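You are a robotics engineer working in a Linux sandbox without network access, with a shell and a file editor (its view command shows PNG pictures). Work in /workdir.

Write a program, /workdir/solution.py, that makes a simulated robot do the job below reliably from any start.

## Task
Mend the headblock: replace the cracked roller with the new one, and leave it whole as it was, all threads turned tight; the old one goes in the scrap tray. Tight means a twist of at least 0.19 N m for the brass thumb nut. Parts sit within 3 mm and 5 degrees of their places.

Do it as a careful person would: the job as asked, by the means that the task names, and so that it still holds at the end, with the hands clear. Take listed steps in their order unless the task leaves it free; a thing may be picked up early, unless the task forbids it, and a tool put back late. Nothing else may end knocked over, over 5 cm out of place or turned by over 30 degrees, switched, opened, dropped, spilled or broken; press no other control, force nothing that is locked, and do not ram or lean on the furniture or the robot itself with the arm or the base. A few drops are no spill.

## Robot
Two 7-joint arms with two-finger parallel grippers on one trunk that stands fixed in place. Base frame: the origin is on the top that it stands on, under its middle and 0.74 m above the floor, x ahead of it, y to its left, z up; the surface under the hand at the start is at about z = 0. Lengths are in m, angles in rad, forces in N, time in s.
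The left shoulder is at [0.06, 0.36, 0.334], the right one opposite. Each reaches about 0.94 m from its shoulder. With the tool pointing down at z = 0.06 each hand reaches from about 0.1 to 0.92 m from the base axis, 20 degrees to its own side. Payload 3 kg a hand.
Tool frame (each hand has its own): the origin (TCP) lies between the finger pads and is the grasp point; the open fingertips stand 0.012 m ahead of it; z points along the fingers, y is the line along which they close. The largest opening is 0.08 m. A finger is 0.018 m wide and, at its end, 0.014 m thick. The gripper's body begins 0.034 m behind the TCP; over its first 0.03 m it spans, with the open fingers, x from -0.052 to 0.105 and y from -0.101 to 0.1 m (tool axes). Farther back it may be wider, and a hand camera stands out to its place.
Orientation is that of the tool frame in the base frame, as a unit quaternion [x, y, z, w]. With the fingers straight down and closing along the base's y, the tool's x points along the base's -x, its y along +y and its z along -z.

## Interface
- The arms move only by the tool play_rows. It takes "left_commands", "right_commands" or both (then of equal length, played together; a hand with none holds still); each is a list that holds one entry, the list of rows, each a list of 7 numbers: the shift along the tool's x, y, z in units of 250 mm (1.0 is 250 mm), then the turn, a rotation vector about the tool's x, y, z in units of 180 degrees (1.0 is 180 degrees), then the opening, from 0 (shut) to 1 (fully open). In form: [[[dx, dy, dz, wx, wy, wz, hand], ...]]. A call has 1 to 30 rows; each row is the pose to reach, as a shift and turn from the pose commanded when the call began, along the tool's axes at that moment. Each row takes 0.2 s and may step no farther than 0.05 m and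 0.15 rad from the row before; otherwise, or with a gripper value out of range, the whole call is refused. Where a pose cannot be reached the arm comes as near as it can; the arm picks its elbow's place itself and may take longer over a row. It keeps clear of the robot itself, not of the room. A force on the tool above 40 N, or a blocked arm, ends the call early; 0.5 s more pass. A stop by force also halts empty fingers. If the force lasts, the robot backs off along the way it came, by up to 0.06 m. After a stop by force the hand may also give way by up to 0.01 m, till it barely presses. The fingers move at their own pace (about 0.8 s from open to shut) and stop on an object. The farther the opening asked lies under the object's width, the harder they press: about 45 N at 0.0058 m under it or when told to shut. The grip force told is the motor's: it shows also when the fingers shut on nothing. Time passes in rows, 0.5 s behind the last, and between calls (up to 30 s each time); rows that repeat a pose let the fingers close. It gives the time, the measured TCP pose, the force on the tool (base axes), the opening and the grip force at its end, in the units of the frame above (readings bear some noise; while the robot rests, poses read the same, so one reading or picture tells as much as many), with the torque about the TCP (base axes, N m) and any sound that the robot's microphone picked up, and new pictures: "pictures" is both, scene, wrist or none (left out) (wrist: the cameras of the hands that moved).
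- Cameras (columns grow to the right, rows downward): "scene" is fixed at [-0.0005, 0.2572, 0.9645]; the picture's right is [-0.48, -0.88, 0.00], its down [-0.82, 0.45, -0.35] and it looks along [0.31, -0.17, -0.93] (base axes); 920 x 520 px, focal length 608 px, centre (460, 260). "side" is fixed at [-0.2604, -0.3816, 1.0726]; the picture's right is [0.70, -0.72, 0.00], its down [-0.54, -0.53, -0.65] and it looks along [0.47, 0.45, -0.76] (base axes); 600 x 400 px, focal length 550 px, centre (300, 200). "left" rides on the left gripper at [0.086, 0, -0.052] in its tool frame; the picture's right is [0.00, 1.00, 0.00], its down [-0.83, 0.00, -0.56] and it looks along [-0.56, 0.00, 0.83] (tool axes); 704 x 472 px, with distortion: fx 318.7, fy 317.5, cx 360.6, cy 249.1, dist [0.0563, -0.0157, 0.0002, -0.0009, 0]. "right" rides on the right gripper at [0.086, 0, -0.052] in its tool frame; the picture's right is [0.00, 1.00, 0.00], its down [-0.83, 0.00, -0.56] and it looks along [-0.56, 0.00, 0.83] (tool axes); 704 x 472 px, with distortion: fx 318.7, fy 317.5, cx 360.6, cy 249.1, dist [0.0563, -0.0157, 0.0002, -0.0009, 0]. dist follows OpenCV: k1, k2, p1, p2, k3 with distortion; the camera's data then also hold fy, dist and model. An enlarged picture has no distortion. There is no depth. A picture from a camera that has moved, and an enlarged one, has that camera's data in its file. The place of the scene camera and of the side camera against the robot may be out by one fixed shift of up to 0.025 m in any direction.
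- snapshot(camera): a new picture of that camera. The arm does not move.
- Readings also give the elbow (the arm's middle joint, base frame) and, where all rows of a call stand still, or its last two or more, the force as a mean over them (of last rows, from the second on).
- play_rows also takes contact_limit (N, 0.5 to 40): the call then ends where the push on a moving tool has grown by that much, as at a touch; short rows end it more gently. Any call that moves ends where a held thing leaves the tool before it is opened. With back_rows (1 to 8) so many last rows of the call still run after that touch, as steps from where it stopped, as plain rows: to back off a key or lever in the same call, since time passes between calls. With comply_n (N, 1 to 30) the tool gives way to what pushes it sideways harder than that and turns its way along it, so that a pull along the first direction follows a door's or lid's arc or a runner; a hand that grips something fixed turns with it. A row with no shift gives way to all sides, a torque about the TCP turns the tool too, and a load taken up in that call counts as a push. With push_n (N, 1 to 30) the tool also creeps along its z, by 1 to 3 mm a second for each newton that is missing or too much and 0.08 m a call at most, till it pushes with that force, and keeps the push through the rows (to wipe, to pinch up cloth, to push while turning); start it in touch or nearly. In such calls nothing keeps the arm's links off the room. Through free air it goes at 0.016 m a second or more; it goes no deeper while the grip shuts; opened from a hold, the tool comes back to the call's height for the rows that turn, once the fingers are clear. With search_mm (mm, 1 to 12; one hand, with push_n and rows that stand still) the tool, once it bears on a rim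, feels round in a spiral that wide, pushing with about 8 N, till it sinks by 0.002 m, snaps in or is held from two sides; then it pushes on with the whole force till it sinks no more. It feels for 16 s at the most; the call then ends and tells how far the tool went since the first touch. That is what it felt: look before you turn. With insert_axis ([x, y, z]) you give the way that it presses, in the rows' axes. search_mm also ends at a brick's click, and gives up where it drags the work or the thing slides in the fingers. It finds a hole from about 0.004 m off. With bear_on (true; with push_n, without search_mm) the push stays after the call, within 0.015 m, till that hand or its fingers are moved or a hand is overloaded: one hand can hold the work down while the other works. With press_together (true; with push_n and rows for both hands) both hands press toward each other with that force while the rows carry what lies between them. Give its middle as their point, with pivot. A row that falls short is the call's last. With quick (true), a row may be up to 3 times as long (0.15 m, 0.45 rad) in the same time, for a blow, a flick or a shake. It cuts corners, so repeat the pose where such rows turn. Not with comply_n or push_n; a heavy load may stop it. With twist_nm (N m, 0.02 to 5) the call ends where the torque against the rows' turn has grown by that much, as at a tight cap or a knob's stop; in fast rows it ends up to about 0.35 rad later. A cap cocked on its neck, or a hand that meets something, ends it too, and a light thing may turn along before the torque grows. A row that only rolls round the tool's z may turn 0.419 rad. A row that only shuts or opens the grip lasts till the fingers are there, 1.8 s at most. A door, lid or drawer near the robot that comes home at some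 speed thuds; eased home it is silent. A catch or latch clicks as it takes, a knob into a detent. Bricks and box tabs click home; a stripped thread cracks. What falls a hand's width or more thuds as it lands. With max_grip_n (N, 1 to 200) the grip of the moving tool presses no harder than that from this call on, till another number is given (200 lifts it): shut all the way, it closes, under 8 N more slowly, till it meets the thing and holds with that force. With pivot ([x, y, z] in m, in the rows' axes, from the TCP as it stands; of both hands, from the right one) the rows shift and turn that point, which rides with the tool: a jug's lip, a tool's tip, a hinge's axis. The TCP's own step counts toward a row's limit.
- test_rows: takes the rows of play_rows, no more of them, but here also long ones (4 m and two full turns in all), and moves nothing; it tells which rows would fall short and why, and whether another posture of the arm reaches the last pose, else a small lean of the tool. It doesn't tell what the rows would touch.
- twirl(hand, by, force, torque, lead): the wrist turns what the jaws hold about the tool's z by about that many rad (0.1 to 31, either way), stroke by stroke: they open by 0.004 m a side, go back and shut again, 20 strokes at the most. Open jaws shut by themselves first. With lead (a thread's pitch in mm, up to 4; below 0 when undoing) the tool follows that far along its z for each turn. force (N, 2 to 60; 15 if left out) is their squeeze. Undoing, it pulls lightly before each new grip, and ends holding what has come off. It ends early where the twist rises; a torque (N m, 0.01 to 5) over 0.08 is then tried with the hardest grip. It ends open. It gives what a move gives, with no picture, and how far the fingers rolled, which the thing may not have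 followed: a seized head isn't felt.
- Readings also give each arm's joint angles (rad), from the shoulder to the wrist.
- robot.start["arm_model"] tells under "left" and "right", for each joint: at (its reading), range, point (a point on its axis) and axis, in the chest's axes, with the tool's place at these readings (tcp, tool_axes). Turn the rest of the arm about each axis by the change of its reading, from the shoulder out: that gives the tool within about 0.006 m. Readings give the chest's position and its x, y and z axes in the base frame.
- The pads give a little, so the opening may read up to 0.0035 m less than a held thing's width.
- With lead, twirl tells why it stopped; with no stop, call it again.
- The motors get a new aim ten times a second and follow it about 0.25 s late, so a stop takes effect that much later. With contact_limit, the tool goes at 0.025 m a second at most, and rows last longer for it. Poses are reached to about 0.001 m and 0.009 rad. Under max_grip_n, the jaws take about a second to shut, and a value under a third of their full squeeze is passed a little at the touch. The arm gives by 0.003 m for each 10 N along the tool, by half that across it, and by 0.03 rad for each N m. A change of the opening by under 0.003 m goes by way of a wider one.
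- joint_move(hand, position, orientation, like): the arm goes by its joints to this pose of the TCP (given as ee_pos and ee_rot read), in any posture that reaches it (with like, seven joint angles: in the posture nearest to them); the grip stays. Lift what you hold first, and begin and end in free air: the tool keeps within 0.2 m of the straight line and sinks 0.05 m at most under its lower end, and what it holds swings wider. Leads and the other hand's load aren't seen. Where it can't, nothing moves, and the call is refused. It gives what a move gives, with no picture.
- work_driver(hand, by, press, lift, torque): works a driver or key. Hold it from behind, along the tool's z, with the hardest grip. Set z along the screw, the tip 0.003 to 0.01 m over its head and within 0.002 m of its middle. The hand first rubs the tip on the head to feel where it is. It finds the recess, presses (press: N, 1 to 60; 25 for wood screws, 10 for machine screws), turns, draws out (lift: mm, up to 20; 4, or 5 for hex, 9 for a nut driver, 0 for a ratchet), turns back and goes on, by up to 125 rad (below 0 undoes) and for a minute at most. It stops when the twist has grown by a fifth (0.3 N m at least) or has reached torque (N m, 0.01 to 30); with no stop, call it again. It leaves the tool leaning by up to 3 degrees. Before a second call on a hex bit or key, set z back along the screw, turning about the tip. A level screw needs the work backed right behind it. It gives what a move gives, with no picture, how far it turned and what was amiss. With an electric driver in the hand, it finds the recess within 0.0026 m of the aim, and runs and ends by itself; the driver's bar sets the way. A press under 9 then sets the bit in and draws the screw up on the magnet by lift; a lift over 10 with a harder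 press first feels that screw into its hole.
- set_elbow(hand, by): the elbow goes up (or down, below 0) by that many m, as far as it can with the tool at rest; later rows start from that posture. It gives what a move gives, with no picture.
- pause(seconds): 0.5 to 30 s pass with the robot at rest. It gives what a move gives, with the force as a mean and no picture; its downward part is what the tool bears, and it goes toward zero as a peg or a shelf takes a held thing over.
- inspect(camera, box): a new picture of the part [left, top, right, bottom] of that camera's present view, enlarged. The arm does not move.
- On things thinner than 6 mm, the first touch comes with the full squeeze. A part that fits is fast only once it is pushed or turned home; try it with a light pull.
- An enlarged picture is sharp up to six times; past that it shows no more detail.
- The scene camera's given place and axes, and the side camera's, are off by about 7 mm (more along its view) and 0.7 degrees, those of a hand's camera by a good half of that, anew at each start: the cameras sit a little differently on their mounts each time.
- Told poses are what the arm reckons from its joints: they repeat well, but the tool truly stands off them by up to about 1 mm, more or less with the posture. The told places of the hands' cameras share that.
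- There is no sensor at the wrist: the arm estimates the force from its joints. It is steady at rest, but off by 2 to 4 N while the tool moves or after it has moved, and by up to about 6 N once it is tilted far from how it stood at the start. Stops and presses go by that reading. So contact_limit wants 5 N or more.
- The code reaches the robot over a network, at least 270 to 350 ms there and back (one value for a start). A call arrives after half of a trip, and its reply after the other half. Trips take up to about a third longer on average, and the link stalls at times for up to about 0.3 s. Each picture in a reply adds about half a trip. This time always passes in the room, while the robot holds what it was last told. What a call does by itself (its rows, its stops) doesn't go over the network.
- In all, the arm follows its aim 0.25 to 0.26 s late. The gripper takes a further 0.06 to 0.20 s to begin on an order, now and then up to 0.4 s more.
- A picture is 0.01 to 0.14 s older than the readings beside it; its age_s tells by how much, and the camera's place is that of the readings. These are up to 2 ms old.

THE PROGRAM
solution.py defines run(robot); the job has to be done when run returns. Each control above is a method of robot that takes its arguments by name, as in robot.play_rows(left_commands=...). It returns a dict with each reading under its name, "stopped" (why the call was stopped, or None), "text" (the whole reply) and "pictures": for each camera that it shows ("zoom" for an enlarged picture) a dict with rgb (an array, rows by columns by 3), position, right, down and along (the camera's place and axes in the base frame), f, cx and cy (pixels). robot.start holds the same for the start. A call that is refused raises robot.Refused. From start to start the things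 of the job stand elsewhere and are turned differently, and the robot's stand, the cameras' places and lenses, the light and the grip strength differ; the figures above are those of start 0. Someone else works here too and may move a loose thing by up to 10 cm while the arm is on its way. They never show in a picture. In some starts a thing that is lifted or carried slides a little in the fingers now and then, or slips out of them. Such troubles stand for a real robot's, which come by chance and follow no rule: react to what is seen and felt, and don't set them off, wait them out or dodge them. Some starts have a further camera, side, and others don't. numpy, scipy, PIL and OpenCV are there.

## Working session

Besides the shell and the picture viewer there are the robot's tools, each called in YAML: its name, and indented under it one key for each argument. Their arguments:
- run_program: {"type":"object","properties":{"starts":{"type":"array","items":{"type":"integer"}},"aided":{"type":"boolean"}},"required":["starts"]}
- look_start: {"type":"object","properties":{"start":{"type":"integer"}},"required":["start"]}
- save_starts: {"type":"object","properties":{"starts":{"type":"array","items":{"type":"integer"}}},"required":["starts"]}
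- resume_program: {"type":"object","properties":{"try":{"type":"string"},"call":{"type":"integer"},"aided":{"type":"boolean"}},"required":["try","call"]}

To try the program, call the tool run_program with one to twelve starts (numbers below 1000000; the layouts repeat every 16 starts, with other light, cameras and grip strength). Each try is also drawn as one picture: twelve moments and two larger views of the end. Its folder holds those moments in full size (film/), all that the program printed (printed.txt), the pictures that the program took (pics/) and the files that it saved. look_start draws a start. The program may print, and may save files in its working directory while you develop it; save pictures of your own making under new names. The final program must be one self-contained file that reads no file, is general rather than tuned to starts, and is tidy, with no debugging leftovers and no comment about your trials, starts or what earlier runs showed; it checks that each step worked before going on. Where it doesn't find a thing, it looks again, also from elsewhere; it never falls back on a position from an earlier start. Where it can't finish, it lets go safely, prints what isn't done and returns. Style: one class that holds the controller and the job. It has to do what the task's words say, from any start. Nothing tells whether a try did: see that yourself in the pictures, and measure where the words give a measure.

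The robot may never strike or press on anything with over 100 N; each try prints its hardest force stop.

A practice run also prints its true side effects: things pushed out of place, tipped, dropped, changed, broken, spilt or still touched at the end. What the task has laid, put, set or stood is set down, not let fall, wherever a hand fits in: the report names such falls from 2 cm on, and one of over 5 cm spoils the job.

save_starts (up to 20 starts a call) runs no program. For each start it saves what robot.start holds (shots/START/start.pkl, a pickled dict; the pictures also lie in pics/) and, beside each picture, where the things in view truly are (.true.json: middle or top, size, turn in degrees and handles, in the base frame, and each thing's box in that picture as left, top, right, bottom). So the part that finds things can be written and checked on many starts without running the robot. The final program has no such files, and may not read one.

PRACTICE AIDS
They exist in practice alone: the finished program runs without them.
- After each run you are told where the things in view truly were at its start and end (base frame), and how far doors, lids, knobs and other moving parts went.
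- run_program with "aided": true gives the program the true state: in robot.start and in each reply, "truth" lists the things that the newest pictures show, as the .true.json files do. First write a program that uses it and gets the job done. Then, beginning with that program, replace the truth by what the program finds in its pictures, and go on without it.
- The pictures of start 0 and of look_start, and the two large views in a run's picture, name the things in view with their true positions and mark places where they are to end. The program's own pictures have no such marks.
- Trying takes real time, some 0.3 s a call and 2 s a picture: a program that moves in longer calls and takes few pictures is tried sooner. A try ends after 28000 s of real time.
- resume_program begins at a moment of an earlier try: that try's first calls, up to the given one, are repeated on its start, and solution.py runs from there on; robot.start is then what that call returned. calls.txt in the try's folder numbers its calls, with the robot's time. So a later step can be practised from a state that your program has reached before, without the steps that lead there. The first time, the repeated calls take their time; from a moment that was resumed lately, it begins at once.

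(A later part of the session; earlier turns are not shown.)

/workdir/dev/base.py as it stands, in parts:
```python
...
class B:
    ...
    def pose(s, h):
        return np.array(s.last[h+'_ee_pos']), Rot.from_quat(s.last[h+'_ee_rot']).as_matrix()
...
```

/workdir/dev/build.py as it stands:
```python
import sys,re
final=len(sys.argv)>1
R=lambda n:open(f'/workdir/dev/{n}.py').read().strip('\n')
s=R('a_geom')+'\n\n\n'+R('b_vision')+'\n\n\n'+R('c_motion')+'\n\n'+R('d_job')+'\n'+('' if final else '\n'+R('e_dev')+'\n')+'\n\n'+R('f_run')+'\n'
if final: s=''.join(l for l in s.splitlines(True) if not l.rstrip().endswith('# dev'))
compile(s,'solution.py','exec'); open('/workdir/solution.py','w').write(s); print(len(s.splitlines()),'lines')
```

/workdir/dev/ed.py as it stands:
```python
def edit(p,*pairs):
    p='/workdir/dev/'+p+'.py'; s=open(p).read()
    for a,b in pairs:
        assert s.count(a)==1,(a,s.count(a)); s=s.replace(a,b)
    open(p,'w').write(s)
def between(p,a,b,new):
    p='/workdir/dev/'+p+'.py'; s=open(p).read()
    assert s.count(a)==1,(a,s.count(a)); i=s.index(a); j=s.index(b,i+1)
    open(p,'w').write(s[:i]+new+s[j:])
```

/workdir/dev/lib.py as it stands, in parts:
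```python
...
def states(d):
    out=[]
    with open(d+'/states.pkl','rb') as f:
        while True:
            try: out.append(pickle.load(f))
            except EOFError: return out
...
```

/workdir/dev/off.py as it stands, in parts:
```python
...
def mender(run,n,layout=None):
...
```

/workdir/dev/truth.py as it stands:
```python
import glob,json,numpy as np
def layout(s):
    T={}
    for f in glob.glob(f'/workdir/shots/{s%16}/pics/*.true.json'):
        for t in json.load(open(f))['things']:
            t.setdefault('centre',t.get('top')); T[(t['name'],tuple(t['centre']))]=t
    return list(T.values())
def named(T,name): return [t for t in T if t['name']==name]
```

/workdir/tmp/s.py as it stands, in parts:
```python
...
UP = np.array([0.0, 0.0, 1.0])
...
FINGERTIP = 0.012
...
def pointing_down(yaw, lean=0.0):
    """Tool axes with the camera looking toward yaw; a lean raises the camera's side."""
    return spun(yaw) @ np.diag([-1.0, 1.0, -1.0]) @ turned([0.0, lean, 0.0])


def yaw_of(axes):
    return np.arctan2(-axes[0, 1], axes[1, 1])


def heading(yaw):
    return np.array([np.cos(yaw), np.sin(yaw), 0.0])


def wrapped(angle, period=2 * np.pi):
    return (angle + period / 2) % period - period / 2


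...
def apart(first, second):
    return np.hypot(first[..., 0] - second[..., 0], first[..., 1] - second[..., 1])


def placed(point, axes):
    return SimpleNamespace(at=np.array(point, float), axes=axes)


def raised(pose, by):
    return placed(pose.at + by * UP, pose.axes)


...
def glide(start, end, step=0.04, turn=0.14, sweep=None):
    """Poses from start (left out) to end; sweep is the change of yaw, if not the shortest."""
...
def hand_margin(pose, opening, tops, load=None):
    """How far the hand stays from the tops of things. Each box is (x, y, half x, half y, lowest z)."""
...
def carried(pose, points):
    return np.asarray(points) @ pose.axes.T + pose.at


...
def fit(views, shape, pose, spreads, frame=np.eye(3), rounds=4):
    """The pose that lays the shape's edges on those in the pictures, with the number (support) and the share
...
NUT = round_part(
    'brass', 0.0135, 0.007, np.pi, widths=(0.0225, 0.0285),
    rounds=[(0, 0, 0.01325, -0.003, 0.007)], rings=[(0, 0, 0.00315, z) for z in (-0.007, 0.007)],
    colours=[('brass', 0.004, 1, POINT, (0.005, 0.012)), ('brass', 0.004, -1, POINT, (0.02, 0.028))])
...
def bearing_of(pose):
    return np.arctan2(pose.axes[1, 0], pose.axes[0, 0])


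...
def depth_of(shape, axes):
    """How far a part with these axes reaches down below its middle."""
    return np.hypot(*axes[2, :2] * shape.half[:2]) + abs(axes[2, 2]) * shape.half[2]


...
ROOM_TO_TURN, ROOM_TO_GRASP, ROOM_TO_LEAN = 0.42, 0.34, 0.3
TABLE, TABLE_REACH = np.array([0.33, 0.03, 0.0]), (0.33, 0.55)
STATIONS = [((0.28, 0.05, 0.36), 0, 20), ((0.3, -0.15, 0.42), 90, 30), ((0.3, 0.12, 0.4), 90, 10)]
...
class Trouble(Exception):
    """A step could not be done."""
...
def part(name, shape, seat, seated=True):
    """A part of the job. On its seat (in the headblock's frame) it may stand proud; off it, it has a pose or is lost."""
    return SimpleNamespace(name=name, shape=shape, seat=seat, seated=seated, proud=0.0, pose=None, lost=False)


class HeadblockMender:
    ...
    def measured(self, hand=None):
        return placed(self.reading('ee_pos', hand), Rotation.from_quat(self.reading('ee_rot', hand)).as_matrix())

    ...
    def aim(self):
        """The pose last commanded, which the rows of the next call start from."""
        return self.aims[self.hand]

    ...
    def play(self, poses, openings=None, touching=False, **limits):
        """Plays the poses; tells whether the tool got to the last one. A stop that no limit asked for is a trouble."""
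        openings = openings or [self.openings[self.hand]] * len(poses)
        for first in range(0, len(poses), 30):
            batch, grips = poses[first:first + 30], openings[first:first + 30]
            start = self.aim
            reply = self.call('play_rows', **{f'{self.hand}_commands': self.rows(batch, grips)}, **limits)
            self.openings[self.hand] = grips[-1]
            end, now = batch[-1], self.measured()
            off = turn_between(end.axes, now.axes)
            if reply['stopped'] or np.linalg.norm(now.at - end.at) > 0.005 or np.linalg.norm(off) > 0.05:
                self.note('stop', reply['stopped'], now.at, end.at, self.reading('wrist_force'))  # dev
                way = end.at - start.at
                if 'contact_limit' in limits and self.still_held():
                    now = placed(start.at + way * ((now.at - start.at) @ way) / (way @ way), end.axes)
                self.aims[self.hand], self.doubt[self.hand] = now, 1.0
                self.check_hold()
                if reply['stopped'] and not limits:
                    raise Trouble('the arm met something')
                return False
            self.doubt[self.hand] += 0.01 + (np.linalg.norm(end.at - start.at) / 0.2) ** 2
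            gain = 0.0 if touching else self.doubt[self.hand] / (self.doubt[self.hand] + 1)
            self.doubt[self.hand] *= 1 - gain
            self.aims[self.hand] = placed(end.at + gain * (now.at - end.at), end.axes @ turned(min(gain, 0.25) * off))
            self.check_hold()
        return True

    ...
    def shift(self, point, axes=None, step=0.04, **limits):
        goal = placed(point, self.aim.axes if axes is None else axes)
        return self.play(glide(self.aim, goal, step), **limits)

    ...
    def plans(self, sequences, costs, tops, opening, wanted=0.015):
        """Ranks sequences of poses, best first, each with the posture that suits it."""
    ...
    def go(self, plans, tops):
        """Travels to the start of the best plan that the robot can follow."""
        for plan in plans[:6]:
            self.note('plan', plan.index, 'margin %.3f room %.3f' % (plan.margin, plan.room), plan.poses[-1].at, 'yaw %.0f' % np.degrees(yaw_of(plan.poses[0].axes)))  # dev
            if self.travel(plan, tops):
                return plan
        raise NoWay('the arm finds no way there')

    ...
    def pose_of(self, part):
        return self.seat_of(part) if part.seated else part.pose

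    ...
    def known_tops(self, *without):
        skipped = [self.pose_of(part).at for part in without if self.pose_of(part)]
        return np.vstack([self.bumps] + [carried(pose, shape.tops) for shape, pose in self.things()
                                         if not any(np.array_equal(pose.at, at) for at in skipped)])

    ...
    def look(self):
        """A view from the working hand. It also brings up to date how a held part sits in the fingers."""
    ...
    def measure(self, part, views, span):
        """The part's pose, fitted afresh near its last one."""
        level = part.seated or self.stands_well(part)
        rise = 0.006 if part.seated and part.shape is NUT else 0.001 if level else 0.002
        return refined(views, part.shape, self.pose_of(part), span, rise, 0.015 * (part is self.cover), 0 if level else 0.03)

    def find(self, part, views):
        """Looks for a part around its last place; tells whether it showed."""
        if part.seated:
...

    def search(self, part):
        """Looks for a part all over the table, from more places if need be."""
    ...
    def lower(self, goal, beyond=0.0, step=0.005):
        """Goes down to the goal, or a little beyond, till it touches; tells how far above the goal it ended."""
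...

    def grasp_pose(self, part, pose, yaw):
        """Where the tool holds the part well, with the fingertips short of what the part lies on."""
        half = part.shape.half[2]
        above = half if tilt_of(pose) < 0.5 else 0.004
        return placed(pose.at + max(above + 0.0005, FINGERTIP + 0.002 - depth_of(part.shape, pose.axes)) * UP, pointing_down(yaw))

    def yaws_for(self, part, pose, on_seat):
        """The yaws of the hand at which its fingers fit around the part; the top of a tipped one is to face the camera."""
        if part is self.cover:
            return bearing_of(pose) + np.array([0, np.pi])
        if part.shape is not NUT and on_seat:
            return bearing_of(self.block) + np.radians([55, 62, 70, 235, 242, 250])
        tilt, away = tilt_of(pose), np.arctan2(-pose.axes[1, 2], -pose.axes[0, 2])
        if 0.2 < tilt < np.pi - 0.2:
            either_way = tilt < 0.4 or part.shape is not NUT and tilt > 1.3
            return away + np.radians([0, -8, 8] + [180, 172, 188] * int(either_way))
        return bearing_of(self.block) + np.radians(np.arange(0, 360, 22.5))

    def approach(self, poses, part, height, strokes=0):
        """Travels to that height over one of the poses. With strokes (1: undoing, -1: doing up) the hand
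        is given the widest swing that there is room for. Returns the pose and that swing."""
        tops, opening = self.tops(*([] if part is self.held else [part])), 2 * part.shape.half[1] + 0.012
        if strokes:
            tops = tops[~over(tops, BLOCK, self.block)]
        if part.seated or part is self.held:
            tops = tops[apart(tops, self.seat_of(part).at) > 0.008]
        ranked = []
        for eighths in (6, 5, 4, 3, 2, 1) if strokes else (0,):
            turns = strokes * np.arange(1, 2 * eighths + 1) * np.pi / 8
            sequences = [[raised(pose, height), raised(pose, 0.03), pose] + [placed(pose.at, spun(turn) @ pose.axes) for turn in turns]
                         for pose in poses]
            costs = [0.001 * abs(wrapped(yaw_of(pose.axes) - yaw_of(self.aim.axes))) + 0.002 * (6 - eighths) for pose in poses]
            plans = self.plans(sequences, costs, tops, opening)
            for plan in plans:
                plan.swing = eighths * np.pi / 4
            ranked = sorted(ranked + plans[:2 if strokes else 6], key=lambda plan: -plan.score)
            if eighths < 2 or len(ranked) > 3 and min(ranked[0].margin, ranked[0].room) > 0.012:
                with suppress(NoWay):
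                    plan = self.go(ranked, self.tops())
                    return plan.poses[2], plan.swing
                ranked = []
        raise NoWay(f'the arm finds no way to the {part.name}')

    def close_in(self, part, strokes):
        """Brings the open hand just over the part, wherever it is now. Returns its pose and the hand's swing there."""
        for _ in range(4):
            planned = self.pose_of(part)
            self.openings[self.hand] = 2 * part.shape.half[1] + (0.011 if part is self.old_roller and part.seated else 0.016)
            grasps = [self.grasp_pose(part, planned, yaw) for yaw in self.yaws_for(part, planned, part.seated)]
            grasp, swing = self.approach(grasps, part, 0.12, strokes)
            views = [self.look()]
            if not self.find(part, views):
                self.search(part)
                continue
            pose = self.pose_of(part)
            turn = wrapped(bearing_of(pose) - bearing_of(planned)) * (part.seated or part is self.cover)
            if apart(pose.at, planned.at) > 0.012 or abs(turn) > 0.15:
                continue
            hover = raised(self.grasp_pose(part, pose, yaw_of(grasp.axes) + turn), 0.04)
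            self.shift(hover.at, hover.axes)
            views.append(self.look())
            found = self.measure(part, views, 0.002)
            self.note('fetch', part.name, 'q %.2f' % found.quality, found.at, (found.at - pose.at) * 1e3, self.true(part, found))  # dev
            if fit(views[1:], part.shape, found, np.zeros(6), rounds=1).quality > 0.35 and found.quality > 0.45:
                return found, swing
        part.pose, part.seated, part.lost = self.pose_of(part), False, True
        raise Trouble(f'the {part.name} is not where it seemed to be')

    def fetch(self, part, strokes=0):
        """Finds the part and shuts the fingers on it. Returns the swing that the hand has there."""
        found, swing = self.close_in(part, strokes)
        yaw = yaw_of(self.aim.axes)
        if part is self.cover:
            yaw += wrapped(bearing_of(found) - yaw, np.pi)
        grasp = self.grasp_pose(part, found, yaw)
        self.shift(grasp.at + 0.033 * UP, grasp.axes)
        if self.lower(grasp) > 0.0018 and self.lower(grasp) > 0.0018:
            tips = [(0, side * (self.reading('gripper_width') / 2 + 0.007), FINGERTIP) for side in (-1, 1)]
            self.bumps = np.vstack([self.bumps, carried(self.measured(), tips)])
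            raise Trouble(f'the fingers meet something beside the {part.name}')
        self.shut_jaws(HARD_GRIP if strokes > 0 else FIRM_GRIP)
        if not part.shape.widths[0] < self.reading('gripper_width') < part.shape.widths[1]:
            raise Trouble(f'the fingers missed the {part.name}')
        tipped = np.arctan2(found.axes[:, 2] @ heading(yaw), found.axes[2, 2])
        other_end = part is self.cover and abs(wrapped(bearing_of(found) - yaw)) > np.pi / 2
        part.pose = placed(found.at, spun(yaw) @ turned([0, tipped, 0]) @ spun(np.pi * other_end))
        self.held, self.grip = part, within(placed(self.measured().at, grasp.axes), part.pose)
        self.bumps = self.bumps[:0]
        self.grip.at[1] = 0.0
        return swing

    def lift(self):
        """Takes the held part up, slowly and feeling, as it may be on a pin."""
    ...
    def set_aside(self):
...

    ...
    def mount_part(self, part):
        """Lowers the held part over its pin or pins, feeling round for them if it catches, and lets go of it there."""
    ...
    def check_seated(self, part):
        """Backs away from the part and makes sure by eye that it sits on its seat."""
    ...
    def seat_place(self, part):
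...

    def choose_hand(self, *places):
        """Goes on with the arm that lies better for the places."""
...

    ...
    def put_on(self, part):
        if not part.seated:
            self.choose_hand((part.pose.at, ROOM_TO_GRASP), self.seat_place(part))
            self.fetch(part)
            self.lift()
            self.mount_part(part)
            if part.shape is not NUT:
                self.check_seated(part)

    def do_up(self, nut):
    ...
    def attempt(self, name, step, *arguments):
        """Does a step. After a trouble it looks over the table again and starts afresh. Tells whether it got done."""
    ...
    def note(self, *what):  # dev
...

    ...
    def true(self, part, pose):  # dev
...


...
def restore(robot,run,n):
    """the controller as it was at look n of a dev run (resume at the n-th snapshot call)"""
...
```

View /workdir/runs/035_start201/film.png

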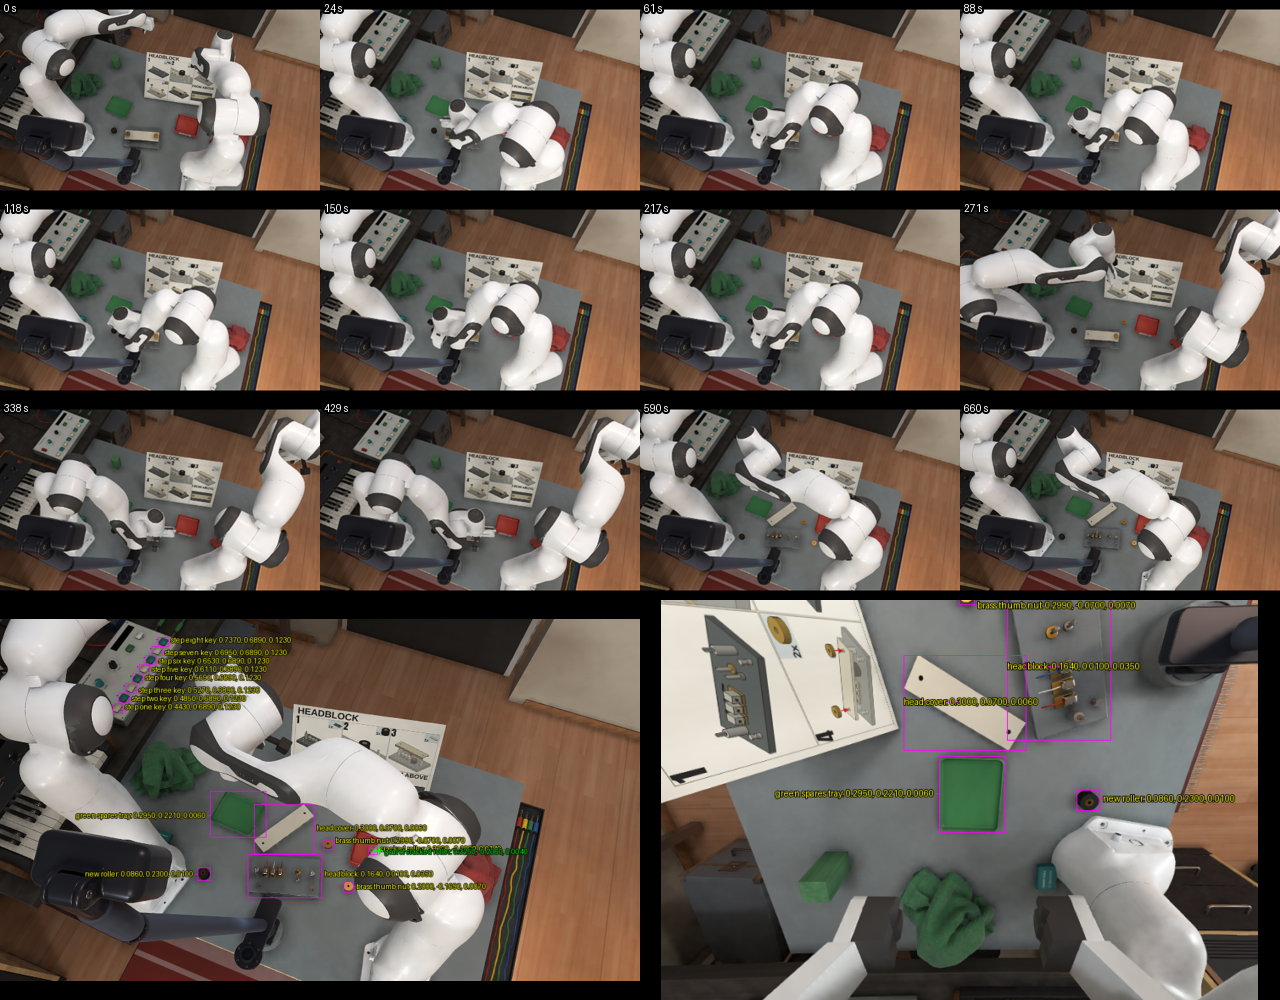

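```bash
cd /workdir && dev/lg 035_start201 517 600 "sight ..(LEAF|SCRAP|SPARES|BLOCK)" | cut -c1-260 | head -50; grep "NEW_ROLLER" runs/035_start201/log.txt | cut -c1-100; cat dev/moved.py
```

```text
517.1 look 34 [ 0.3266 -0.2056 0.1797]
517.1 sight ['SCRAP_TRAY'] | [ 0.3246 -0.207 -0.0004] c0.92 q0.78 t0 | [ 0.3268 -0.2067 0.0004] c0.92 q0.75 t0 | [ 0.3246 -0.2069 0.0003] c0.92 q0.72 t0 | [ 0.3246 -0.2069 0.0003] c0.92 q0.7
517.1 sight ['OLD_ROLLER'] | [ 0.326 -0.2063 0.0143] c1.18 q0.93 t0
517.1 STEP put the new roller on
523.3 HAND right
526.3 plan 9 margin 0.049 room 0.013 [0.1435 0.1818 0.0204] yaw 130
529.8 look 35 [0.1434 0.182 0.14 ]
529.8 sight ['NEW_ROLLER'] | [0.1447 0.1825 0.0092] c1.20 q0.96 t0 | [0.1538 0.0694 0.0103] c0.25 q0.14 t0 | [0.0343 0.045 0.0165] c0.17 q0.10 t0
531.8 look 36 [0.1449 0.1815 0.0608]
531.8 fetch new roller q 0.39 [0.1447 0.1825 0.0092] [-0.2341 0.2714 -0.8006] 
531.8 plan 9 margin 0.050 room 0.013 [0.145 0.1822 0.0205] yaw 130
534.0 look 37 [0.1444 0.1819 0.1408]
534.0 sight ['NEW_ROLLER'] | [0.0852 0.2311 0.0091] c1.19 q0.98 t0 | [0.1536 0.0626 0.0102] c0.23 q0.25 t0 | [0.0439 0.0447 0.01 ] c0.17 q0.09 t0
534.0 TROUBLE the arm finds no way to the new roller
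535.6 STEP put the new roller on
542.1 look 38 [0.2797 0.0501 0.3598]
546.4 look 39 [ 0.2998 -0.1503 0.4202]
549.7 look 40 [0.3002 0.1203 0.4001]
549.7 sight ['LEAFLET'] | [ 0.5479 -0.0789 -0.0002] c1.30 q0.63 t0 | [ 0.5767 -0.2239 -0.0002] c0.66 q0.42 t0 | [0.5941 0.0527 0.0001] c0.67 q0.36 t0 | [ 0.5323 -0.0043 -0.0001] c0.64 q0.29 
549.7 sight ['SCRAP_TRAY'] | [ 0.3247 -0.2029 -0.0001] c0.91 q0.83 t0 | [ 0.3247 -0.2029 -0.0003] c0.91 q0.83 t0 | [ 0.3345 -0.2014 0.0002] c0.77 q0.42 t0 | [ 0.325 -0.2007 -0.0001] c0.74 q0
549.7 sight ['SPARES_TRAY'] | [ 0.2941 0.2224 -0.0002] c1.00 q0.87 t0 | [ 0.2941 0.2224 -0.0001] c1.00 q0.87 t0 | [0.2941 0.2223 0.0001] c1.00 q0.85 t0 | [0.2941 0.2224 0. ] c1.00 q0.84 t0
549.7 sight ['BLOCK'] | [ 0.1639 0.0096 -0.0002] c0.88 q0.57 t0 | [ 0.1532 0.0756 -0. ] c0.70 q0.17 t0 | [0.1703 0.0305 0.0001] c0.58 q0.14 t0 | [0.1789 0.0107 0. ] c0.57 q0.13 t0
549.7 block q 0.56 s 420 [0.1639 0.0096 0. ] [ 0.44 -0.5935 0.0171] turn 0.09 
549.7 TROUBLE the arm finds no way to the new roller
554.3 STEP put the new roller on
559.5 look 41 [0.2804 0.0497 0.3603]
563.9 look 42 [ 0.2997 -0.1502 0.4192]
567.1 look 43 [0.3007 0.1204 0.4005]
567.1 sight ['LEAFLET'] | [ 0.5479 -0.0787 0.0001] c1.30 q0.63 t0 | [ 0.5764 -0.2213 0.0001] c0.66 q0.42 t0 | [ 0.5949 0.0616 -0.0001] c0.68 q0.32 t0 | [ 0.5324 0.0023 -0.0001] c0.64 q0.31 t
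567.1 sight ['SCRAP_TRAY'] | [ 0.325 -0.2027 -0.0002] c0.91 q0.84 t0 | [ 0.3249 -0.2026 -0.0001] c0.91 q0.82 t0 | [ 0.3361 -0.2114 -0.0002] c0.77 q0.49 t0 | [ 0.3267 -0.2015 -0.0003] c0.74 q
567.1 sight ['SPARES_TRAY'] | [0.2942 0.2229 0.0001] c1.00 q0.80 t0 | [ 0.2942 0.2228 -0.0002] c1.00 q0.80 t0 | [0.2942 0.2228 0.0001] c1.00 q0.79 t0 | [ 0.2942 0.2228 -0.0001] c1.00 q0.79 t
567.1 sight ['BLOCK'] | [0.164 0.01 0. ] c0.89 q0.57 t0 | [ 0.1533 0.0758 -0.0002] c0.70 q0.17 t0 | [ 0.1764 0.0124 -0.0002] c0.56 q0.14 t0 | [0.1757 0.0327 0.0003] c0.59 q0.14 t0
567.1 block q 0.56 s 421 [0.164 0.01 0.0001] [0.1115 0.4407 0.0628] turn -0.01 
567.1 TROUBLE the arm finds no way to the new roller
571.6 STEP put the new roller on
576.8 look 44 [0.2797 0.0501 0.3598]
581.1 look 45 [ 0.3012 -0.1506 0.4204]
584.1 look 46 [0.2998 0.1206 0.3995]
584.1 sight ['LEAFLET'] | [ 0.5478 -0.0787 -0. ] c1.30 q0.63 t0 | [ 0.5766 -0.2227 -0. ] c0.66 q0.41 t0 | [0.5943 0.0621 0.0002] c0.66 q0.32 t0 | [ 0.5312 0.0077 -0. ] c0.63 q0.31 t0
584.1 sight ['SCRAP_TRAY'] | [ 0.3249 -0.2028 -0.0003] c0.91 q0.81 t0 | [ 0.3249 -0.2026 -0.0001] c0.91 q0.78 t0 | [ 0.336 -0.2117 -0.0002] c0.77 q0.50 t0 | [ 0.3238 -0.1945 0.0002] c0.73 q0
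584.1 sight ['SPARES_TRAY'] | [ 0.294 0.2231 -0.0001] c1.00 q0.73 t0 | [ 0.294 0.2231 -0.0002] c1.00 q0.73 t0 | [0.294 0.2231 0.0001] c1.00 q0.72 t0 | [0.294 0.2231 0.0001] c1.00 q0.72 t0
584.1 sight ['BLOCK'] | [ 0.164 0.0102 -0.0001] c0.89 q0.60 t0 | [ 0.1533 0.076 -0.0001] c0.71 q0.17 t0 | [ 0.1792 0.012 -0.0002] c0.57 q0.14 t0 | [ 0.1763 0.0324 -0.0003] c0.57 q0.12 t0
584.1 block q 0.60 s 447 [ 0.164 0.0102 -0.0001] [ 0.0041 0.1313 -0.1022] turn 0.03 
584.1 TROUBLE the arm finds no way to the new roller
588.7 STEP put the new roller on
593.9 look 47 [0.2803 0.05 0.3603]
598.2 look 48 [ 0.3006 -0.1497 0.4207]
38.7 sight ['NEW_ROLLER'] | [0.1437 0.1815 0.0107] c1.07 q0.84 t0 | [ 0.5181 -0.1779  0.0115] c0.59 
529.8 sight ['NEW_ROLLER'] | [0.1447 0.1825 0.0092] c1.20 q0.96 t0 | [0.1538 0.0694 0.0103] c0.25 q0
534.0 sight ['NEW_ROLLER'] | [0.0852 0.2311 0.0091] c1.19 q0.98 t0 | [0.1536 0.0626 0.0102] c0.23 q0
exec(open('/workdir/dev/lib.py').read())
for run in sys.argv[1:]:
    print(run); last={}
    for st in states('/workdir/runs/'+run):
        for t in st['state'].get('truth',[]):
            if 'centre' not in t or not any(k in t['name'] for k in ('leaflet','headblock','tray','tile','shirt','tin')): continue
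            v=np.array(t['centre'][:2]+[t.get('yaw',0)]); n=t['name']
            if n in last and (np.abs(v-last[n][0])>[0.0015,0.0015,1.5]).any(): print('  ',n,last[n][1],'->',st['state']['time_s'],last[n][0],v); last[n]=(v,st['state']['time_s'])
            else: last[n]=(last.get(n,(v,))[0],st['state']['time_s'])
```

```bash
cd /workdir && cat > dev/jumps.py <<'E'
exec(open('/workdir/dev/lib.py').read())
for d in sorted(glob.glob('/workdir/runs/0*')):
    if int(d.split('/')[-1][:3])<int(sys.argv[1]): continue
    try: S=states(d)
    except Exception: continue
    last={}; out=[]
    for st in S:
        if 'parts' not in st: break
        things={k:SimpleNamespace(pose=st.get(k),seated=False,lost=False,name=k) for k in ('block','scrap_tray')}
        for i,p in enumerate(st['parts']): things[i]=p
        for k,p in things.items():
            if p is st['held'] or p.seated or p.lost or p.pose is None: last.pop(k,None); continue
            if k in last and apart(last[k],p.pose.at)>0.025: out.append('%s@%.0f %s->%s'%(p.name,st['state']['time_s'],last[k][:2].round(3),p.pose.at[:2].round(3)))
            last[k]=p.pose.at.copy()
    if out: print(d.split('/')[-1],*out,sep=' | ')
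E
python3 dev/jumps.py 16
```

```text
016_start2 | new roller@324 [0.255 0.208]->[0.256 0.134]
016_start5 | new roller@323 [0.227 0.34 ]->[0.281 0.303] | block@396 [0.214 0.123]->[0.347 0.124]
018_start4 | cracked roller@424 [ 0.327 -0.05 ]->[ 0.207 -0.025] | cracked roller@456 [ 0.207 -0.025]->[0.439 0.581] | cracked roller@559 [0.439 0.581]->[ 0.205 -0.028] | cracked roller@583 [ 0.205 -0.028]->[ 0.329 -0.055]
024_start107 | cracked roller@489 [ 0.3  -0.01]->[ 0.311 -0.052]
031_start114 | nut@568 [0.201 0.229]->[0.219 0.326]
033_start124 | new roller@724 [ 0.63  -0.488]->[ 0.582 -0.45 ] | new roller@775 [ 0.585 -0.46 ]->[0.302 0.065]
035_start201 | new roller@542 [0.145 0.182]->[0.086 0.23 ]
```

```bash
cd /workdir && grep -B12 -A22 "TROUBLE the nut slipped" runs/035_start200/log.txt | grep -v "sight ..\(LEAF\|SCRAP\|SPARES\|BLOCK\)" | cut -c1-220; grep -B6 -A6 "40 N" runs/035_start202/log.txt | cut -c1-220
```

```text
264.8 regrip 0.0247 [0.1945 0.038  0.0758] [ 4.2 -0.7  0. ] 0.06
278.6 regrip 0.0247 [0.194  0.0382 0.0762] [ 0.1  0.3 -0.9] -0.03
292.1 regrip 0.0247 [0.1942 0.0382 0.077 ] [ 3.2 -1.8  0. ] 0.03
305.9 regrip 0.0247 [0.1939 0.0374 0.078 ] [ 1.  -3.3  0.4] -0.06
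319.2 regrip 0.0247 [0.1939 0.0383 0.0787] [ 0.7 -2.7 -1.5] -0.03
326.1 look 17 [0.194  0.0373 0.0788]
326.1 grip nut q 0.50 [-0.0828  0.3876  0.2312  0.0015 -0.6907  0.0002] w 0.0247 
326.1 proud 5.712155368402749 5.8
328.4 shut 38 0.0243 39.2 [ 1.3 -4.9  0.3]
329.7 look 18 [0.1943 0.0378 0.0832]
329.7 grip nut q 0.86 [ 0.3786  0.3805 -0.6832  0.0065 -0.1369  0.0015] w 0.0243 
329.7 away True q 0.80 -> 0.81 [ 0.0275 -0.1186 -0.0303] [ 0.1 -3.8 -2.4]
332.5 TROUBLE the nut slipped out of the fingers
333.6 stop stopped in row 1 (right hand): the held thing left the tool; the commanded pose is now the measured one [0.194  0.0387 0.1116] [0.1936 0.0386 0.16  ] [ 2.1 -1.1 -0.8]
333.6 STEP take off the second nut
345.8 look 19 [0.2799 0.0505 0.36  ]
350.3 look 20 [ 0.3009 -0.1497  0.4205]
353.5 look 21 [0.2996 0.1196 0.3998]
353.5 sight [] | [ 0.2128  0.1131 -0.0003] c0.86 q0.74 t0 | [-0.0331  0.3346  0.0001] c0.53 q0.13 t0 | [0.4643 0.0103 0.0001] c0.33 q0.18 t0 | [ 0.4712 -0.0539  0.0003] c0.32 q0.14 t0
353.5 block q 0.74 s 316 [ 0.2128  0.113  -0.0002] [ 0.5511 -1.2313 -0.2302] turn 0.22 
353.5 plan 0 margin 0.065 room 0.078 [0.1936 0.0386 0.16  ] yaw 90
358.3 look 22 [0.1933 0.0387 0.1594]
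358.3 plan 0 margin 0.076 room 0.078 [0.1936 0.0386 0.16  ] yaw 170
362.2 look 23 [0.1936 0.0387 0.1599]
362.2 plan 0 margin 0.047 room 0.078 [0.1936 0.0386 0.16  ] yaw 10
368.1 look 24 [0.194  0.0393 0.1598]
368.1 sight ['NUT'] | [0.193  0.0411 0.0728] c0.97 q0.88 t30 | [0.1888 0.0452 0.0613] c0.41 q0.39 t27 | [0.1841 0.0805 0.0095] c0.36 q0.23 t97 | [0.1583 0.0503 0.0067] c0.30 q0.24 t32 | [0.221  0.041  0.0307] c0.28 q0.25
368.1 fallen nut [0.193  0.0411 0.0728] tilt 30 
368.1 TROUBLE the arm finds no way to the nut
376.0 STEP take off the second nut
379.5 look 25 [0.2804 0.0493 0.3605]
383.9 look 26 [ 0.3004 -0.1501  0.4199]
378.4 look 24 [ 0.1787 -0.0376  0.0835]
378.4 grip nut q 0.94 [ 0.1769  0.2312 -0.0938 -0.0053  0.1381  0.0003] w 0.0245 
378.4 away True q 0.77 -> 0.84 [ 0.2848 -0.1312  0.0563] [ 1.4  0.3 -0.1]
380.9 plan 72 margin 0.032 room 0.016 [ 0.1201 -0.1701  0.0178] yaw -90
386.3 look 25 [ 0.1201 -0.1699  0.0533]
386.3 grip nut q 0.94 [-0.0771 -0.0643 -0.3343 -0.0022  0.08    0.0002] w 0.0245 
390.5 stop stopped in row 7 (left hand): the force on the tool passed its limit at 40 N (the readings are from after the stop); the commanded pose is now the measured one [ 0.12   -0.17    0.0141] [ 0.1202 -0.1701  0.009
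390.5 lower gap 0.7 off [-0.2  0.1] [1.2 1.1 1. ]
393.0 STEP take off the cover
393.0 plan 1 margin 0.040 room 0.009 [0.2152 0.0314 0.061 ] yaw -118
397.5 look 26 [0.215  0.0317 0.1813]
397.5 block q 0.92 s 269 [ 0.2154  0.0307 -0.0001] [ 0.2486 -0.7117 -0.0585] turn 0.23 
399.9 look 27 [0.215  0.0307 0.1011]
```

```bash
cd /workdir && cat > tmp/ed1.py <<'E'
import sys; sys.path.insert(0,'dev'); from ed import *
edit('a_geom',("""def heading(yaw):""","""def lean_of(axes):
    return np.arcsin(np.clip(axes[2, 0], -1, 1))


def heading(yaw):"""))
between('d_job','    def grasp_pose(self','    def yaws_for(','''    def grasp_pose(self, part, pose, yaw, lean=0.0):
        """Where the tool holds the part well, with the fingertips short of what the part lies on."""
        above = part.shape.half[2] if abs(pose.axes[2, 2]) > 0.88 else 0.004
        least = FINGERTIP + 0.002 + 0.005 * abs(lean) - depth_of(part.shape, pose.axes)
        return placed(pose.at + max(above + 0.0005, least) * UP, pointing_down(yaw, lean))

''')
edit('d_job',
("""            costs = [0.001 * abs(wrapped(yaw_of(pose.axes) - yaw_of(self.aim.axes))) + 0.002 * (6 - eighths) for pose in poses]
""","""            costs = [0.001 * abs(wrapped(yaw_of(pose.axes) - yaw_of(self.aim.axes))) + 0.08 * abs(lean_of(pose.axes))
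                     + 0.002 * (6 - eighths) for pose in poses]
"""),
("""        tops, opening = self.tops(*([] if part is self.held else [part])), 2 * part.shape.half[1] + 0.012
""","""        tops = self.tops(*([] if part is self.held else [part]))
        opening = 2 * part.shape.half[1] + 0.012 if self.held or self.openings[self.hand] else 0.0
"""))
between('d_job','    def close_in(self','        if self.lower(grasp) > 0.0018 and','''    def draw_out(self, part):
        """Presses the shut fingers on a part that they can't get around, and draws it to where there is more room."""
        def room(way):
            return sum(things.query((outline + share * way)[:, :2])[0].min() for share in (0.3, 0.6, 1))

        pose, tops, depth = part.pose, self.tops(part), depth_of(part.shape, part.pose.axes)
        things, outline = cKDTree(tops[tops[:, 2] > pose.at[2] - depth + 0.004, :2]), carried(pose, part.shape.tops)
        way = max((0.03 * heading(angle) for angle in np.radians(np.arange(0, 360, 15))), key=room)
        self.bumps, self.openings[self.hand] = self.bumps[:0], 0.0
        press, _ = self.approach([placed(pose.at + (depth + FINGERTIP) * UP, pointing_down(yaw, lean)) for lean in LEANS
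                                  for yaw in bearing_of(pose) + np.radians(np.arange(0, 360, 30))], part, 0.03)
        self.lower(press, 2 * depth, 0.003)
        self.play(glide(self.aim, placed(self.aim.at + way, self.aim.axes), 0.003), touching=True, push_n=6)
        self.aims[self.hand] = self.measured()
        self.shift(self.aim.at + 0.04 * UP, step=0.01)
        part.pose = placed(pose.at + way, pose.axes)

    def close_in(self, part, strokes):
        """Brings the open hand just over the part, wherever it is now.
        Returns the part's pose, the pose to grasp it in and the hand's swing there."""
        opening = 2 * part.shape.half[1] + (0.011 if part is self.old_roller and part.seated else 0.016)
        for _ in range(5):
            planned, self.openings[self.hand] = self.pose_of(part), opening
            grasps = [self.grasp_pose(part, planned, yaw, lean) for lean in (LEANS[:1] if part.seated else LEANS)
                      for yaw in self.yaws_for(part, planned, part.seated)]
            grasp, swing = self.approach(grasps, part, 0.12, strokes)
            views = [self.look()]
            if not self.find(part, views):
                self.search(part)
                continue
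            pose, lean = self.pose_of(part), lean_of(grasp.axes)
            turn = wrapped(bearing_of(pose) - bearing_of(planned)) * (part.seated or part is self.cover)
            if apart(pose.at, planned.at) > 0.012 or abs(turn) > 0.15:
                continue
            if not part.seated and hand_margin(grasp, opening - 0.004, self.known_tops(part)) < -0.001:
                self.draw_out(part)
                continue
            yaw = yaw_of(grasp.axes) + turn
            hover = raised(self.grasp_pose(part, pose, yaw, lean), 0.04)
            self.shift(hover.at, hover.axes)
            views.append(self.look())
            found = self.measure(part, views, 0.002)
            self.note('fetch', part.name, 'q %.2f' % found.quality, found.at, (found.at - pose.at) * 1e3, self.true(part, found))  # dev
            if fit(views[1:], part.shape, found, np.zeros(6), rounds=1).quality > 0.35 and found.quality > 0.45:
                yaw += wrapped(bearing_of(found) - yaw, np.pi) * (part is self.cover)
                return found, self.grasp_pose(part, found, yaw, lean), swing
        part.pose, part.seated, part.lost = self.pose_of(part), False, True
        raise Trouble(f'the {part.name} is not where it seemed to be')

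    def fetch(self, part, strokes=0):
        """Finds the part and shuts the fingers on it. Returns the swing that the hand has there."""
        found, grasp, swing = self.close_in(part, strokes)
        self.shift(grasp.at + 0.033 * UP, grasp.axes)
''')
edit('d_job',
("""        tipped = np.arctan2(found""","""        yaw = yaw_of(grasp.axes)
        tipped = np.arctan2(found"""),
("""        if not part.seated:
            self.choose_hand((part.pose.at, ROOM_TO_GRASP), self.seat_place(part))
            self.fetch(part)
            self.lift()
            self.mount_part(part)
            if part.shape is not NUT:
                self.check_seated(part)
""","""        \"\"\"Puts a part on its seat. One that only a leaning hand can reach is first moved to a freer place.\"\"\"
        if part.seated:
            return
        for last_chance in (False, False, True):
            self.choose_hand((part.pose.at, ROOM_TO_GRASP), self.seat_place(part))
            self.fetch(part)
            self.lift()
            if last_chance or abs(lean_of(self.aim.axes)) < 0.1:
                break
            self.set_aside()
        self.mount_part(part)
        if part.shape is not NUT:
            self.check_seated(part)
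"""))
edit('c_motion',("TABLE, TABLE_REACH =","LEANS = (0.0, -0.15, -0.3, 0.3)\nTABLE, TABLE_REACH ="),
("""        if reply['stopped'] and not limits:""","""        if reply['stopped'] and not limits:"""),
("""self.note('plan', plan.index, 'margin %.3f room %.3f' % (plan.margin, plan.room), plan.poses[-1].at, 'yaw %.0f' % np.degrees(yaw_of(plan.poses[0].axes)))""",
 """self.note('plan', plan.index, 'margin %.3f room %.3f' % (plan.margin, plan.room), plan.poses[-1].at, 'yaw %.0f lean %.2f' % (np.degrees(yaw_of(plan.poses[0].axes)), lean_of(plan.poses[0].axes)))"""))
E
python3 tmp/ed1.py && python3 dev/build.py && python3 dev/undef.py
cat > tmp/t1.py <<'E'
exec(open('dev/off.py').read())
HeadblockMender.bumps=np.zeros((0,3))
m=mender('035_start201',37); m.state=dict(m.state); m.note=lambda *a:None
park=[0.6, -0.1, -0.86, 1.75, -0.08, 1.45, -0.8]
print(m.state['left_joint angles'])
m.hand='right'; p=m.new_roller
for y in np.arange(0.36,-0.10,-0.02):
    row=''
    for x in np.arange(-0.02,0.24,0.02):
        pose=placed([x,y,0.01],np.eye(3)); best='.'
        for c,lean in zip('0123',LEANS):
            G=[m.grasp_pose(p,pose,yaw,lean) for yaw in np.radians(np.arange(0,360,22.5))]
            if m.plans([[raised(g,.12),raised(g,.03),g] for g in G],[0]*16,np.zeros((0,3)),0.044): best=c; break
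        row+=best
    print('%5.2f'%y,row)
E
time python3 tmp/t1.py
```

```text
1742 lines
undefined set()
no attr {'__dict__'}
unused methods {'mend', '__init__'}
unused {'run'}
[0.541, -0.091, -0.81, 1.747, -0.066, 1.454, -0.813]
 0.36 ..........100
 0.34 ..........100
 0.32 .........2100
 0.30 .........1100
 0.28 ........21000
 0.26 22....2110000
 0.24 2222211100000
 0.22 1111110000000
 0.20 0111000000000
 0.18 0000000000000
 0.16 0000000000000
 0.14 1100000000000
 0.12 1110000000000
 0.10 2221000000000
 0.08 ..22100000000
 0.06 ...2100000000
 0.04 ....220000000
 0.02 .....20000000
-0.00 .....20000000
-0.02 .....20000000
-0.04 .....20000000
-0.06 ...0000000000
-0.08 0....21100000
real	0m27.348s
user	0m27.270s
sys	0m0.095s
```

```bash
cd /workdir && dev/callof 035_start201 | tr ' ' '\n' | grep -E "look3[4-7]@"; cat dev/callof; cat > dev/x2.py <<'E'
def run(robot):
    m=restore(robot,'035_start201',37)
    m.find(m.new_roller,[m.look()])
    print(m.attempt('put the new roller on',m.put_on,m.new_roller))
E
dev/xp
```

```text
look34@214
look35@220
look36@222
look37@225
#!/bin/bash
# callof run : looks with their call numbers and the step they belong to
paste <(grep snapshot /workdir/runs/$1/calls.txt | cut -d' ' -f1) <(awk '/ STEP /{s=$0; sub(/^[0-9.]+ STEP /,"",s)} $2=="look"{print $3, $1, s}' /workdir/runs/$1/log.txt) | awk '{k=$0; sub(/^[0-9]+\t[0-9]+ [0-9.]+ /,"",k); if(k!=p) printf "\n%s:",k; p=k; printf " look%s@%s",$2,$1}'; echo
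```

resume_program:
  try: "035_start201"
  call: 225

```text
start 201: the program ran to its end; ended at 764 s after 208 calls; force stops 0; side effects: none; picture: runs/036_start201/film.png
truly, at the start (base frame, m): headblock middle [0.164, 0.01, 0.035], turned -73.0 degrees; new roller middle [0.145, 0.182, 0.01], turned -7.0 degrees; head cover middle [0.164, 0.01, 0.053], turned -73.0 degrees; brass thumb nut middle [0.141, 0.085, 0.065], turned -73.0 degrees; brass thumb nut middle [0.186, -0.064, 0.065], turned -73.0 degrees; cracked roller middle [0.162, -0.028, 0.034], turned -73.0 degrees; scrap tray top [0.325, -0.205, 0.004], turned -84.0 degrees; headblock leaflet middle [0.547, -0.083, 0.133], turned -78.0 degrees; green tile block middle [0.56, 0.36, 0.048], turned 89.0 degrees; scrap tray middle [0.325, -0.205, 0.014], turned -84.0 degrees; red tour shirt middle [0.337, -0.469, 0.032], its own corners (two of the hem, then the upper outer ends) [[0.416, -0.465, 0.001], [0.344, -0.473, 0.001], [0.288, -0.371, 0.001], [0.392, -0.546, 0.001]], the middle of its top edge [0.253, -0.447, 0.005], 20% lying open; red pedal plug middle [0.593, -0.59, -0.005], turned 92.0 degrees
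truly, at the end (base frame, m): headblock middle [0.164, 0.01, 0.035], turned -73.0 degrees; new roller middle [0.086, 0.23, 0.01], turned -3.0 degrees; head cover middle [0.3, 0.07, 0.006], turned -30.0 degrees; brass thumb nut middle [0.299, -0.07, 0.007], turned 112.0 degrees; brass thumb nut middle [0.2, -0.169, 0.007], turned 1.0 degrees; cracked roller middle [0.326, -0.206, 0.014], turned -86.0 degrees; scrap tray top [0.325, -0.206, 0.004], turned -84.0 degrees; plectrum tin middle [0.14, 0.4, 0.008], turned -87.0 degrees; green spares tray middle [0.295, 0.221, 0.006], turned -93.0 degrees; green tour shirt middle [0.343, 0.491, 0.032], its own corners (two of the hem, then the upper outer ends) [[0.264, 0.487, 0.001], [0.336, 0.495, 0.001], [0.392, 0.393, 0.001], [0.288, 0.568, 0.001]], the middle of its top edge [0.427, 0.469, 0.005], 20% lying open; step four key middle [0.569, 0.689, 0.123], slid to -0.0 (shut 0.0, open 0.003); step five key middle [0.611, 0.689, 0.123], slid to -0.0 (shut 0.0, open 0.003); step three key middle [0.527, 0.689, 0.123], slid to -0.0 (shut 0.0, open 0.003); step six key middle [0.653, 0.689, 0.123], slid to -0.0 (shut 0.0, open 0.003); step two key middle [0.485, 0.689, 0.123], slid to -0.0 (shut 0.0, open 0.003); step seven key middle [0.695, 0.689, 0.123], slid to -0.0 (shut 0.0, open 0.003)
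truly, parts that move: step three key slides from 0 (shut) to 3 (open) mm: -0 at the start, -0 to -0 on the way, -0 at the end; step four key slides from 0 (shut) to 3 (open) mm: -0 at the start, -0 to -0 on the way, -0 at the end; step five key slides from 0 (shut) to 3 (open) mm: -0 at the start, -0 to -0 on the way, -0 at the end; step six key slides from 0 (shut) to 3 (open) mm: -0 at the start, -0 to -0 on the way, -0 at the end; step two key slides from 0 (shut) to 3 (open) mm: -0 at the start, -0 to -0 on the way, -0 at the end; step seven key slides from 0 (shut) to 3 (open) mm: -0 at the start, -0 to -0 on the way, -0 at the end; step one key slides from 0 (shut) to 3 (open) mm: -0 at the start, -0 to -0 on the way, -0 at the end
put the new roller on: the arm finds no way to the new roller.
put the new roller on: the arm finds no way to the new roller.
put the new roller on: the arm finds no way to the new roller.
put the new roller on: the arm finds no way to the new roller.
put the new roller on: the arm finds no way to the new roller.
put the new roller on: the arm finds no way to the new roller.
put the new roller on: the arm finds no way to the new roller.
put the new roller on: the arm finds no way to the new roller.
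False
```

```bash
cd /workdir && dev/lg 036_start201 0 600 "sight ..(LEAF|SCRAP|SPARES|BLOCK)" | cut -c1-360 | head -40
```

```text
534.0 look 38 [0.1444 0.1819 0.1408]
534.0 sight ['NEW_ROLLER'] | [0.0853 0.2311 0.0091] c1.19 q0.98 t0 | [0.1544 0.0655 0.0104] c0.24 q0.21 t0 | [0.0457 0.0446 0.0096] c0.17 q0.08 t0
534.0 STEP put the new roller on
534.0 plan 24 margin 0.005 room 0.026 [0.0858 0.2306 0.0205] yaw 107 lean -0.15
534.0 refused right hand would fall short: row 5, 6 (row 5: the arm would meet the robot's body; short by 0.052 m and 0.0 rad; no clear posture reaches the last pose from here; it does with 
537.1 refused right hand would fall short: row 1, 2 (row 1: the arm would meet the robot's body; short by 0.052 m and 0.0 rad; no clear posture reaches the last pose from here; it does with 
537.1 plan 40 margin 0.016 room 0.017 [0.0858 0.2306 0.0205] yaw 107 lean -0.30
537.1 refused right hand would fall short: row 3, 4 (row 3: the arm would meet the robot's body; short by 0.046 m and 0.0 rad; no clear posture reaches the last pose from here; it does with 
539.1 refused right hand would fall short: row 1, 2 (row 1: the arm would meet the robot's body; short by 0.046 m and 0.0 rad; no clear posture reaches the last pose from here; it does with 
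539.1 plan 23 margin -0.000 room 0.025 [0.0858 0.2306 0.0205] yaw 85 lean -0.15
539.1 refused right hand would fall short: row 4, 5, 6 (row 4: the arm would meet the other arm; short by 0.0 m and 0.052 rad; no clear posture reaches the last pose from here; it does with 
539.1 plan 39 margin 0.011 room 0.015 [0.0858 0.2306 0.0205] yaw 85 lean -0.30
539.1 refused right hand would fall short: row 4, 5 (row 4: the arm would meet the robot's body; short by 0.046 m and 0.0 rad; no clear posture reaches the last pose from here; it does with 
542.2 refused right hand would fall short: row 1, 2 (row 1: the arm would meet the robot's body; short by 0.046 m and 0.0 rad; no clear posture reaches the last pose from here; it does with 
542.2 plan 25 margin -0.009 room 0.025 [0.0858 0.2306 0.0205] yaw 130 lean -0.15
542.2 refused right hand would fall short: row 8, 9 (row 8: the arm would meet the robot's body; short by 0.062 m and 0.0 rad; no clear posture reaches the last pose from here; it does with 
545.3 refused right hand would fall short: row 1, 2 (row 1: the arm would meet the robot's body; short by 0.062 m and 0.0 rad; no clear posture reaches the last pose from here; it does with 
545.3 plan 41 margin 0.001 room 0.014 [0.0858 0.2306 0.0205] yaw 130 lean -0.30
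545.3 refused right hand would fall short: row 3, 4 (row 3: the arm would meet the robot's body; short by 0.046 m and 0.0 rad; no clear posture reaches the last pose from here; it does with 
547.2 refused right hand would fall short: row 1, 2 (row 1: the arm would meet the robot's body; short by 0.046 m and 0.0 rad; no clear posture reaches the last pose from here; it does with 
547.2 TROUBLE the arm finds no way to the new roller
548.5 STEP put the new roller on
555.1 look 39 [0.2803 0.0495 0.36 ]
559.5 look 40 [ 0.2997 -0.1494 0.4204]
562.5 look 41 [0.2995 0.1205 0.3998]
562.5 sight ['LEAFLET'] | [ 0.5476 -0.0787 0. ] c1.31 q0.66 t0 | [ 0.5763 -0.2216 -0.0001] c0.67 q0.45 t0 | [0.5948 0.0614 0.0001] c0.68 q0.33 t0 | [0.5321 0.0018 0.0003] c0.65 q0.32 t0
562.5 sight ['SCRAP_TRAY'] | [ 0.3248 -0.2026 -0.0004] c0.91 q0.79 t0 | [ 0.3272 -0.202 0. ] c0.91 q0.59 t0 | [ 0.3338 -0.2081 0.0002] c0.78 q0.29 t0 | [ 0.3244 -0.2004 -0.0004] c0.74 q0.24 
562.5 sight ['SPARES_TRAY'] | [0.2938 0.2228 0.0001] c1.00 q0.74 t0 | [0.3746 0.446 0.0002] c0.45 q0.20 t0 | [ 0.3663 0.4345 -0.0002] c0.42 q0.18 t0 | [0.3717 0.4475 0.0002] c0.41 q0.18 t0
562.5 sight ['BLOCK'] | [ 0.1638 0.0099 -0.0002] c0.88 q0.58 t0 | [ 0.1553 0.0763 -0.0002] c0.71 q0.17 t0 | [0.1748 0.0316 0.0002] c0.58 q0.13 t0 | [0.181 0.0121 0.0003] c0.56 q0.12 t0
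562.5 block q 0.58 s 435 [ 0.1638 0.0099 -0.0001] [ 0.3542 -0.239 -0.1295] turn 0.12 
562.5 plan 24 margin 0.005 room 0.021 [0.0858 0.2306 0.0205] yaw 108 lean -0.15
562.5 refused right hand would fall short: row 10, 11 (row 10: the arm would meet the robot's body; short by 0.052 m and 0.0 rad; no clear posture reaches the last pose from here; it does wi
568.4 refused right hand would fall short: row 1, 2 (row 1: the arm would meet the robot's body; short by 0.052 m and 0.0 rad; no clear posture reaches the last pose from here; it does with 
568.4 plan 40 margin 0.016 room 0.017 [0.0858 0.2306 0.0205] yaw 108 lean -0.30
568.4 refused right hand would fall short: row 3, 4 (row 3: the arm would meet the robot's body; short by 0.046 m and 0.0 rad; no clear posture reaches the last pose from here; it does with 
570.4 refused right hand would fall short: row 1, 2 (row 1: the arm would meet the robot's body; short by 0.046 m and 0.0 rad; no clear posture reaches the last pose from here; it does with 
570.4 plan 39 margin 0.011 room 0.008 [0.0858 0.2306 0.0205] yaw 85 lean -0.30
570.4 refused right hand would fall short: row 4, 5 (row 4: the arm would meet the robot's body; short by 0.046 m and 0.0 rad; no clear posture reaches the last pose from here; it does with 
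572.9 refused right hand would fall short: row 1, 2 (row 1: the arm would meet the robot's body; short by 0.046 m and 0.0 rad; no clear posture reaches the last pose from here; it does with 
572.9 plan 25 margin -0.009 room 0.025 [0.0858 0.2306 0.0205] yaw 130 lean -0.15
```

```bash
cd /workdir && grep refused runs/036_start201/log.txt | head -12 | sed 's/.*reaches the last pose from here;//' | cut -c1-200
```

```text
 it does with the tool turned by [0.244, 0.454, 0.052] rad about the base axes)
 it does with the tool turned by [0.244, 0.454, 0.052] rad about the base axes)
 it does with the tool turned by [0.122, 0.227, 0.052] rad about the base axes)
 it does with the tool turned by [0.122, 0.227, 0.052] rad about the base axes)
 it does with the tool turned by [0.401, 0.332, 0.052] rad about the base axes)
 it does with the tool turned by [0.192, 0.157, 0.052] rad about the base axes)
 it does with the tool turned by [0.192, 0.157, 0.052] rad about the base axes)
 it does with the tool turned by [0.401, 0.332, 0.0] rad about the base axes)
 it does with the tool turned by [0.401, 0.332, 0.0] rad about the base axes)
 it does with the tool turned by [0.209, 0.175, 0.0] rad about the base axes)
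 it does with the tool turned by [0.209, 0.175, 0.0] rad about the base axes)
 it does with the tool turned by [0.244, 0.454, 0.052] rad about the base axes)
```

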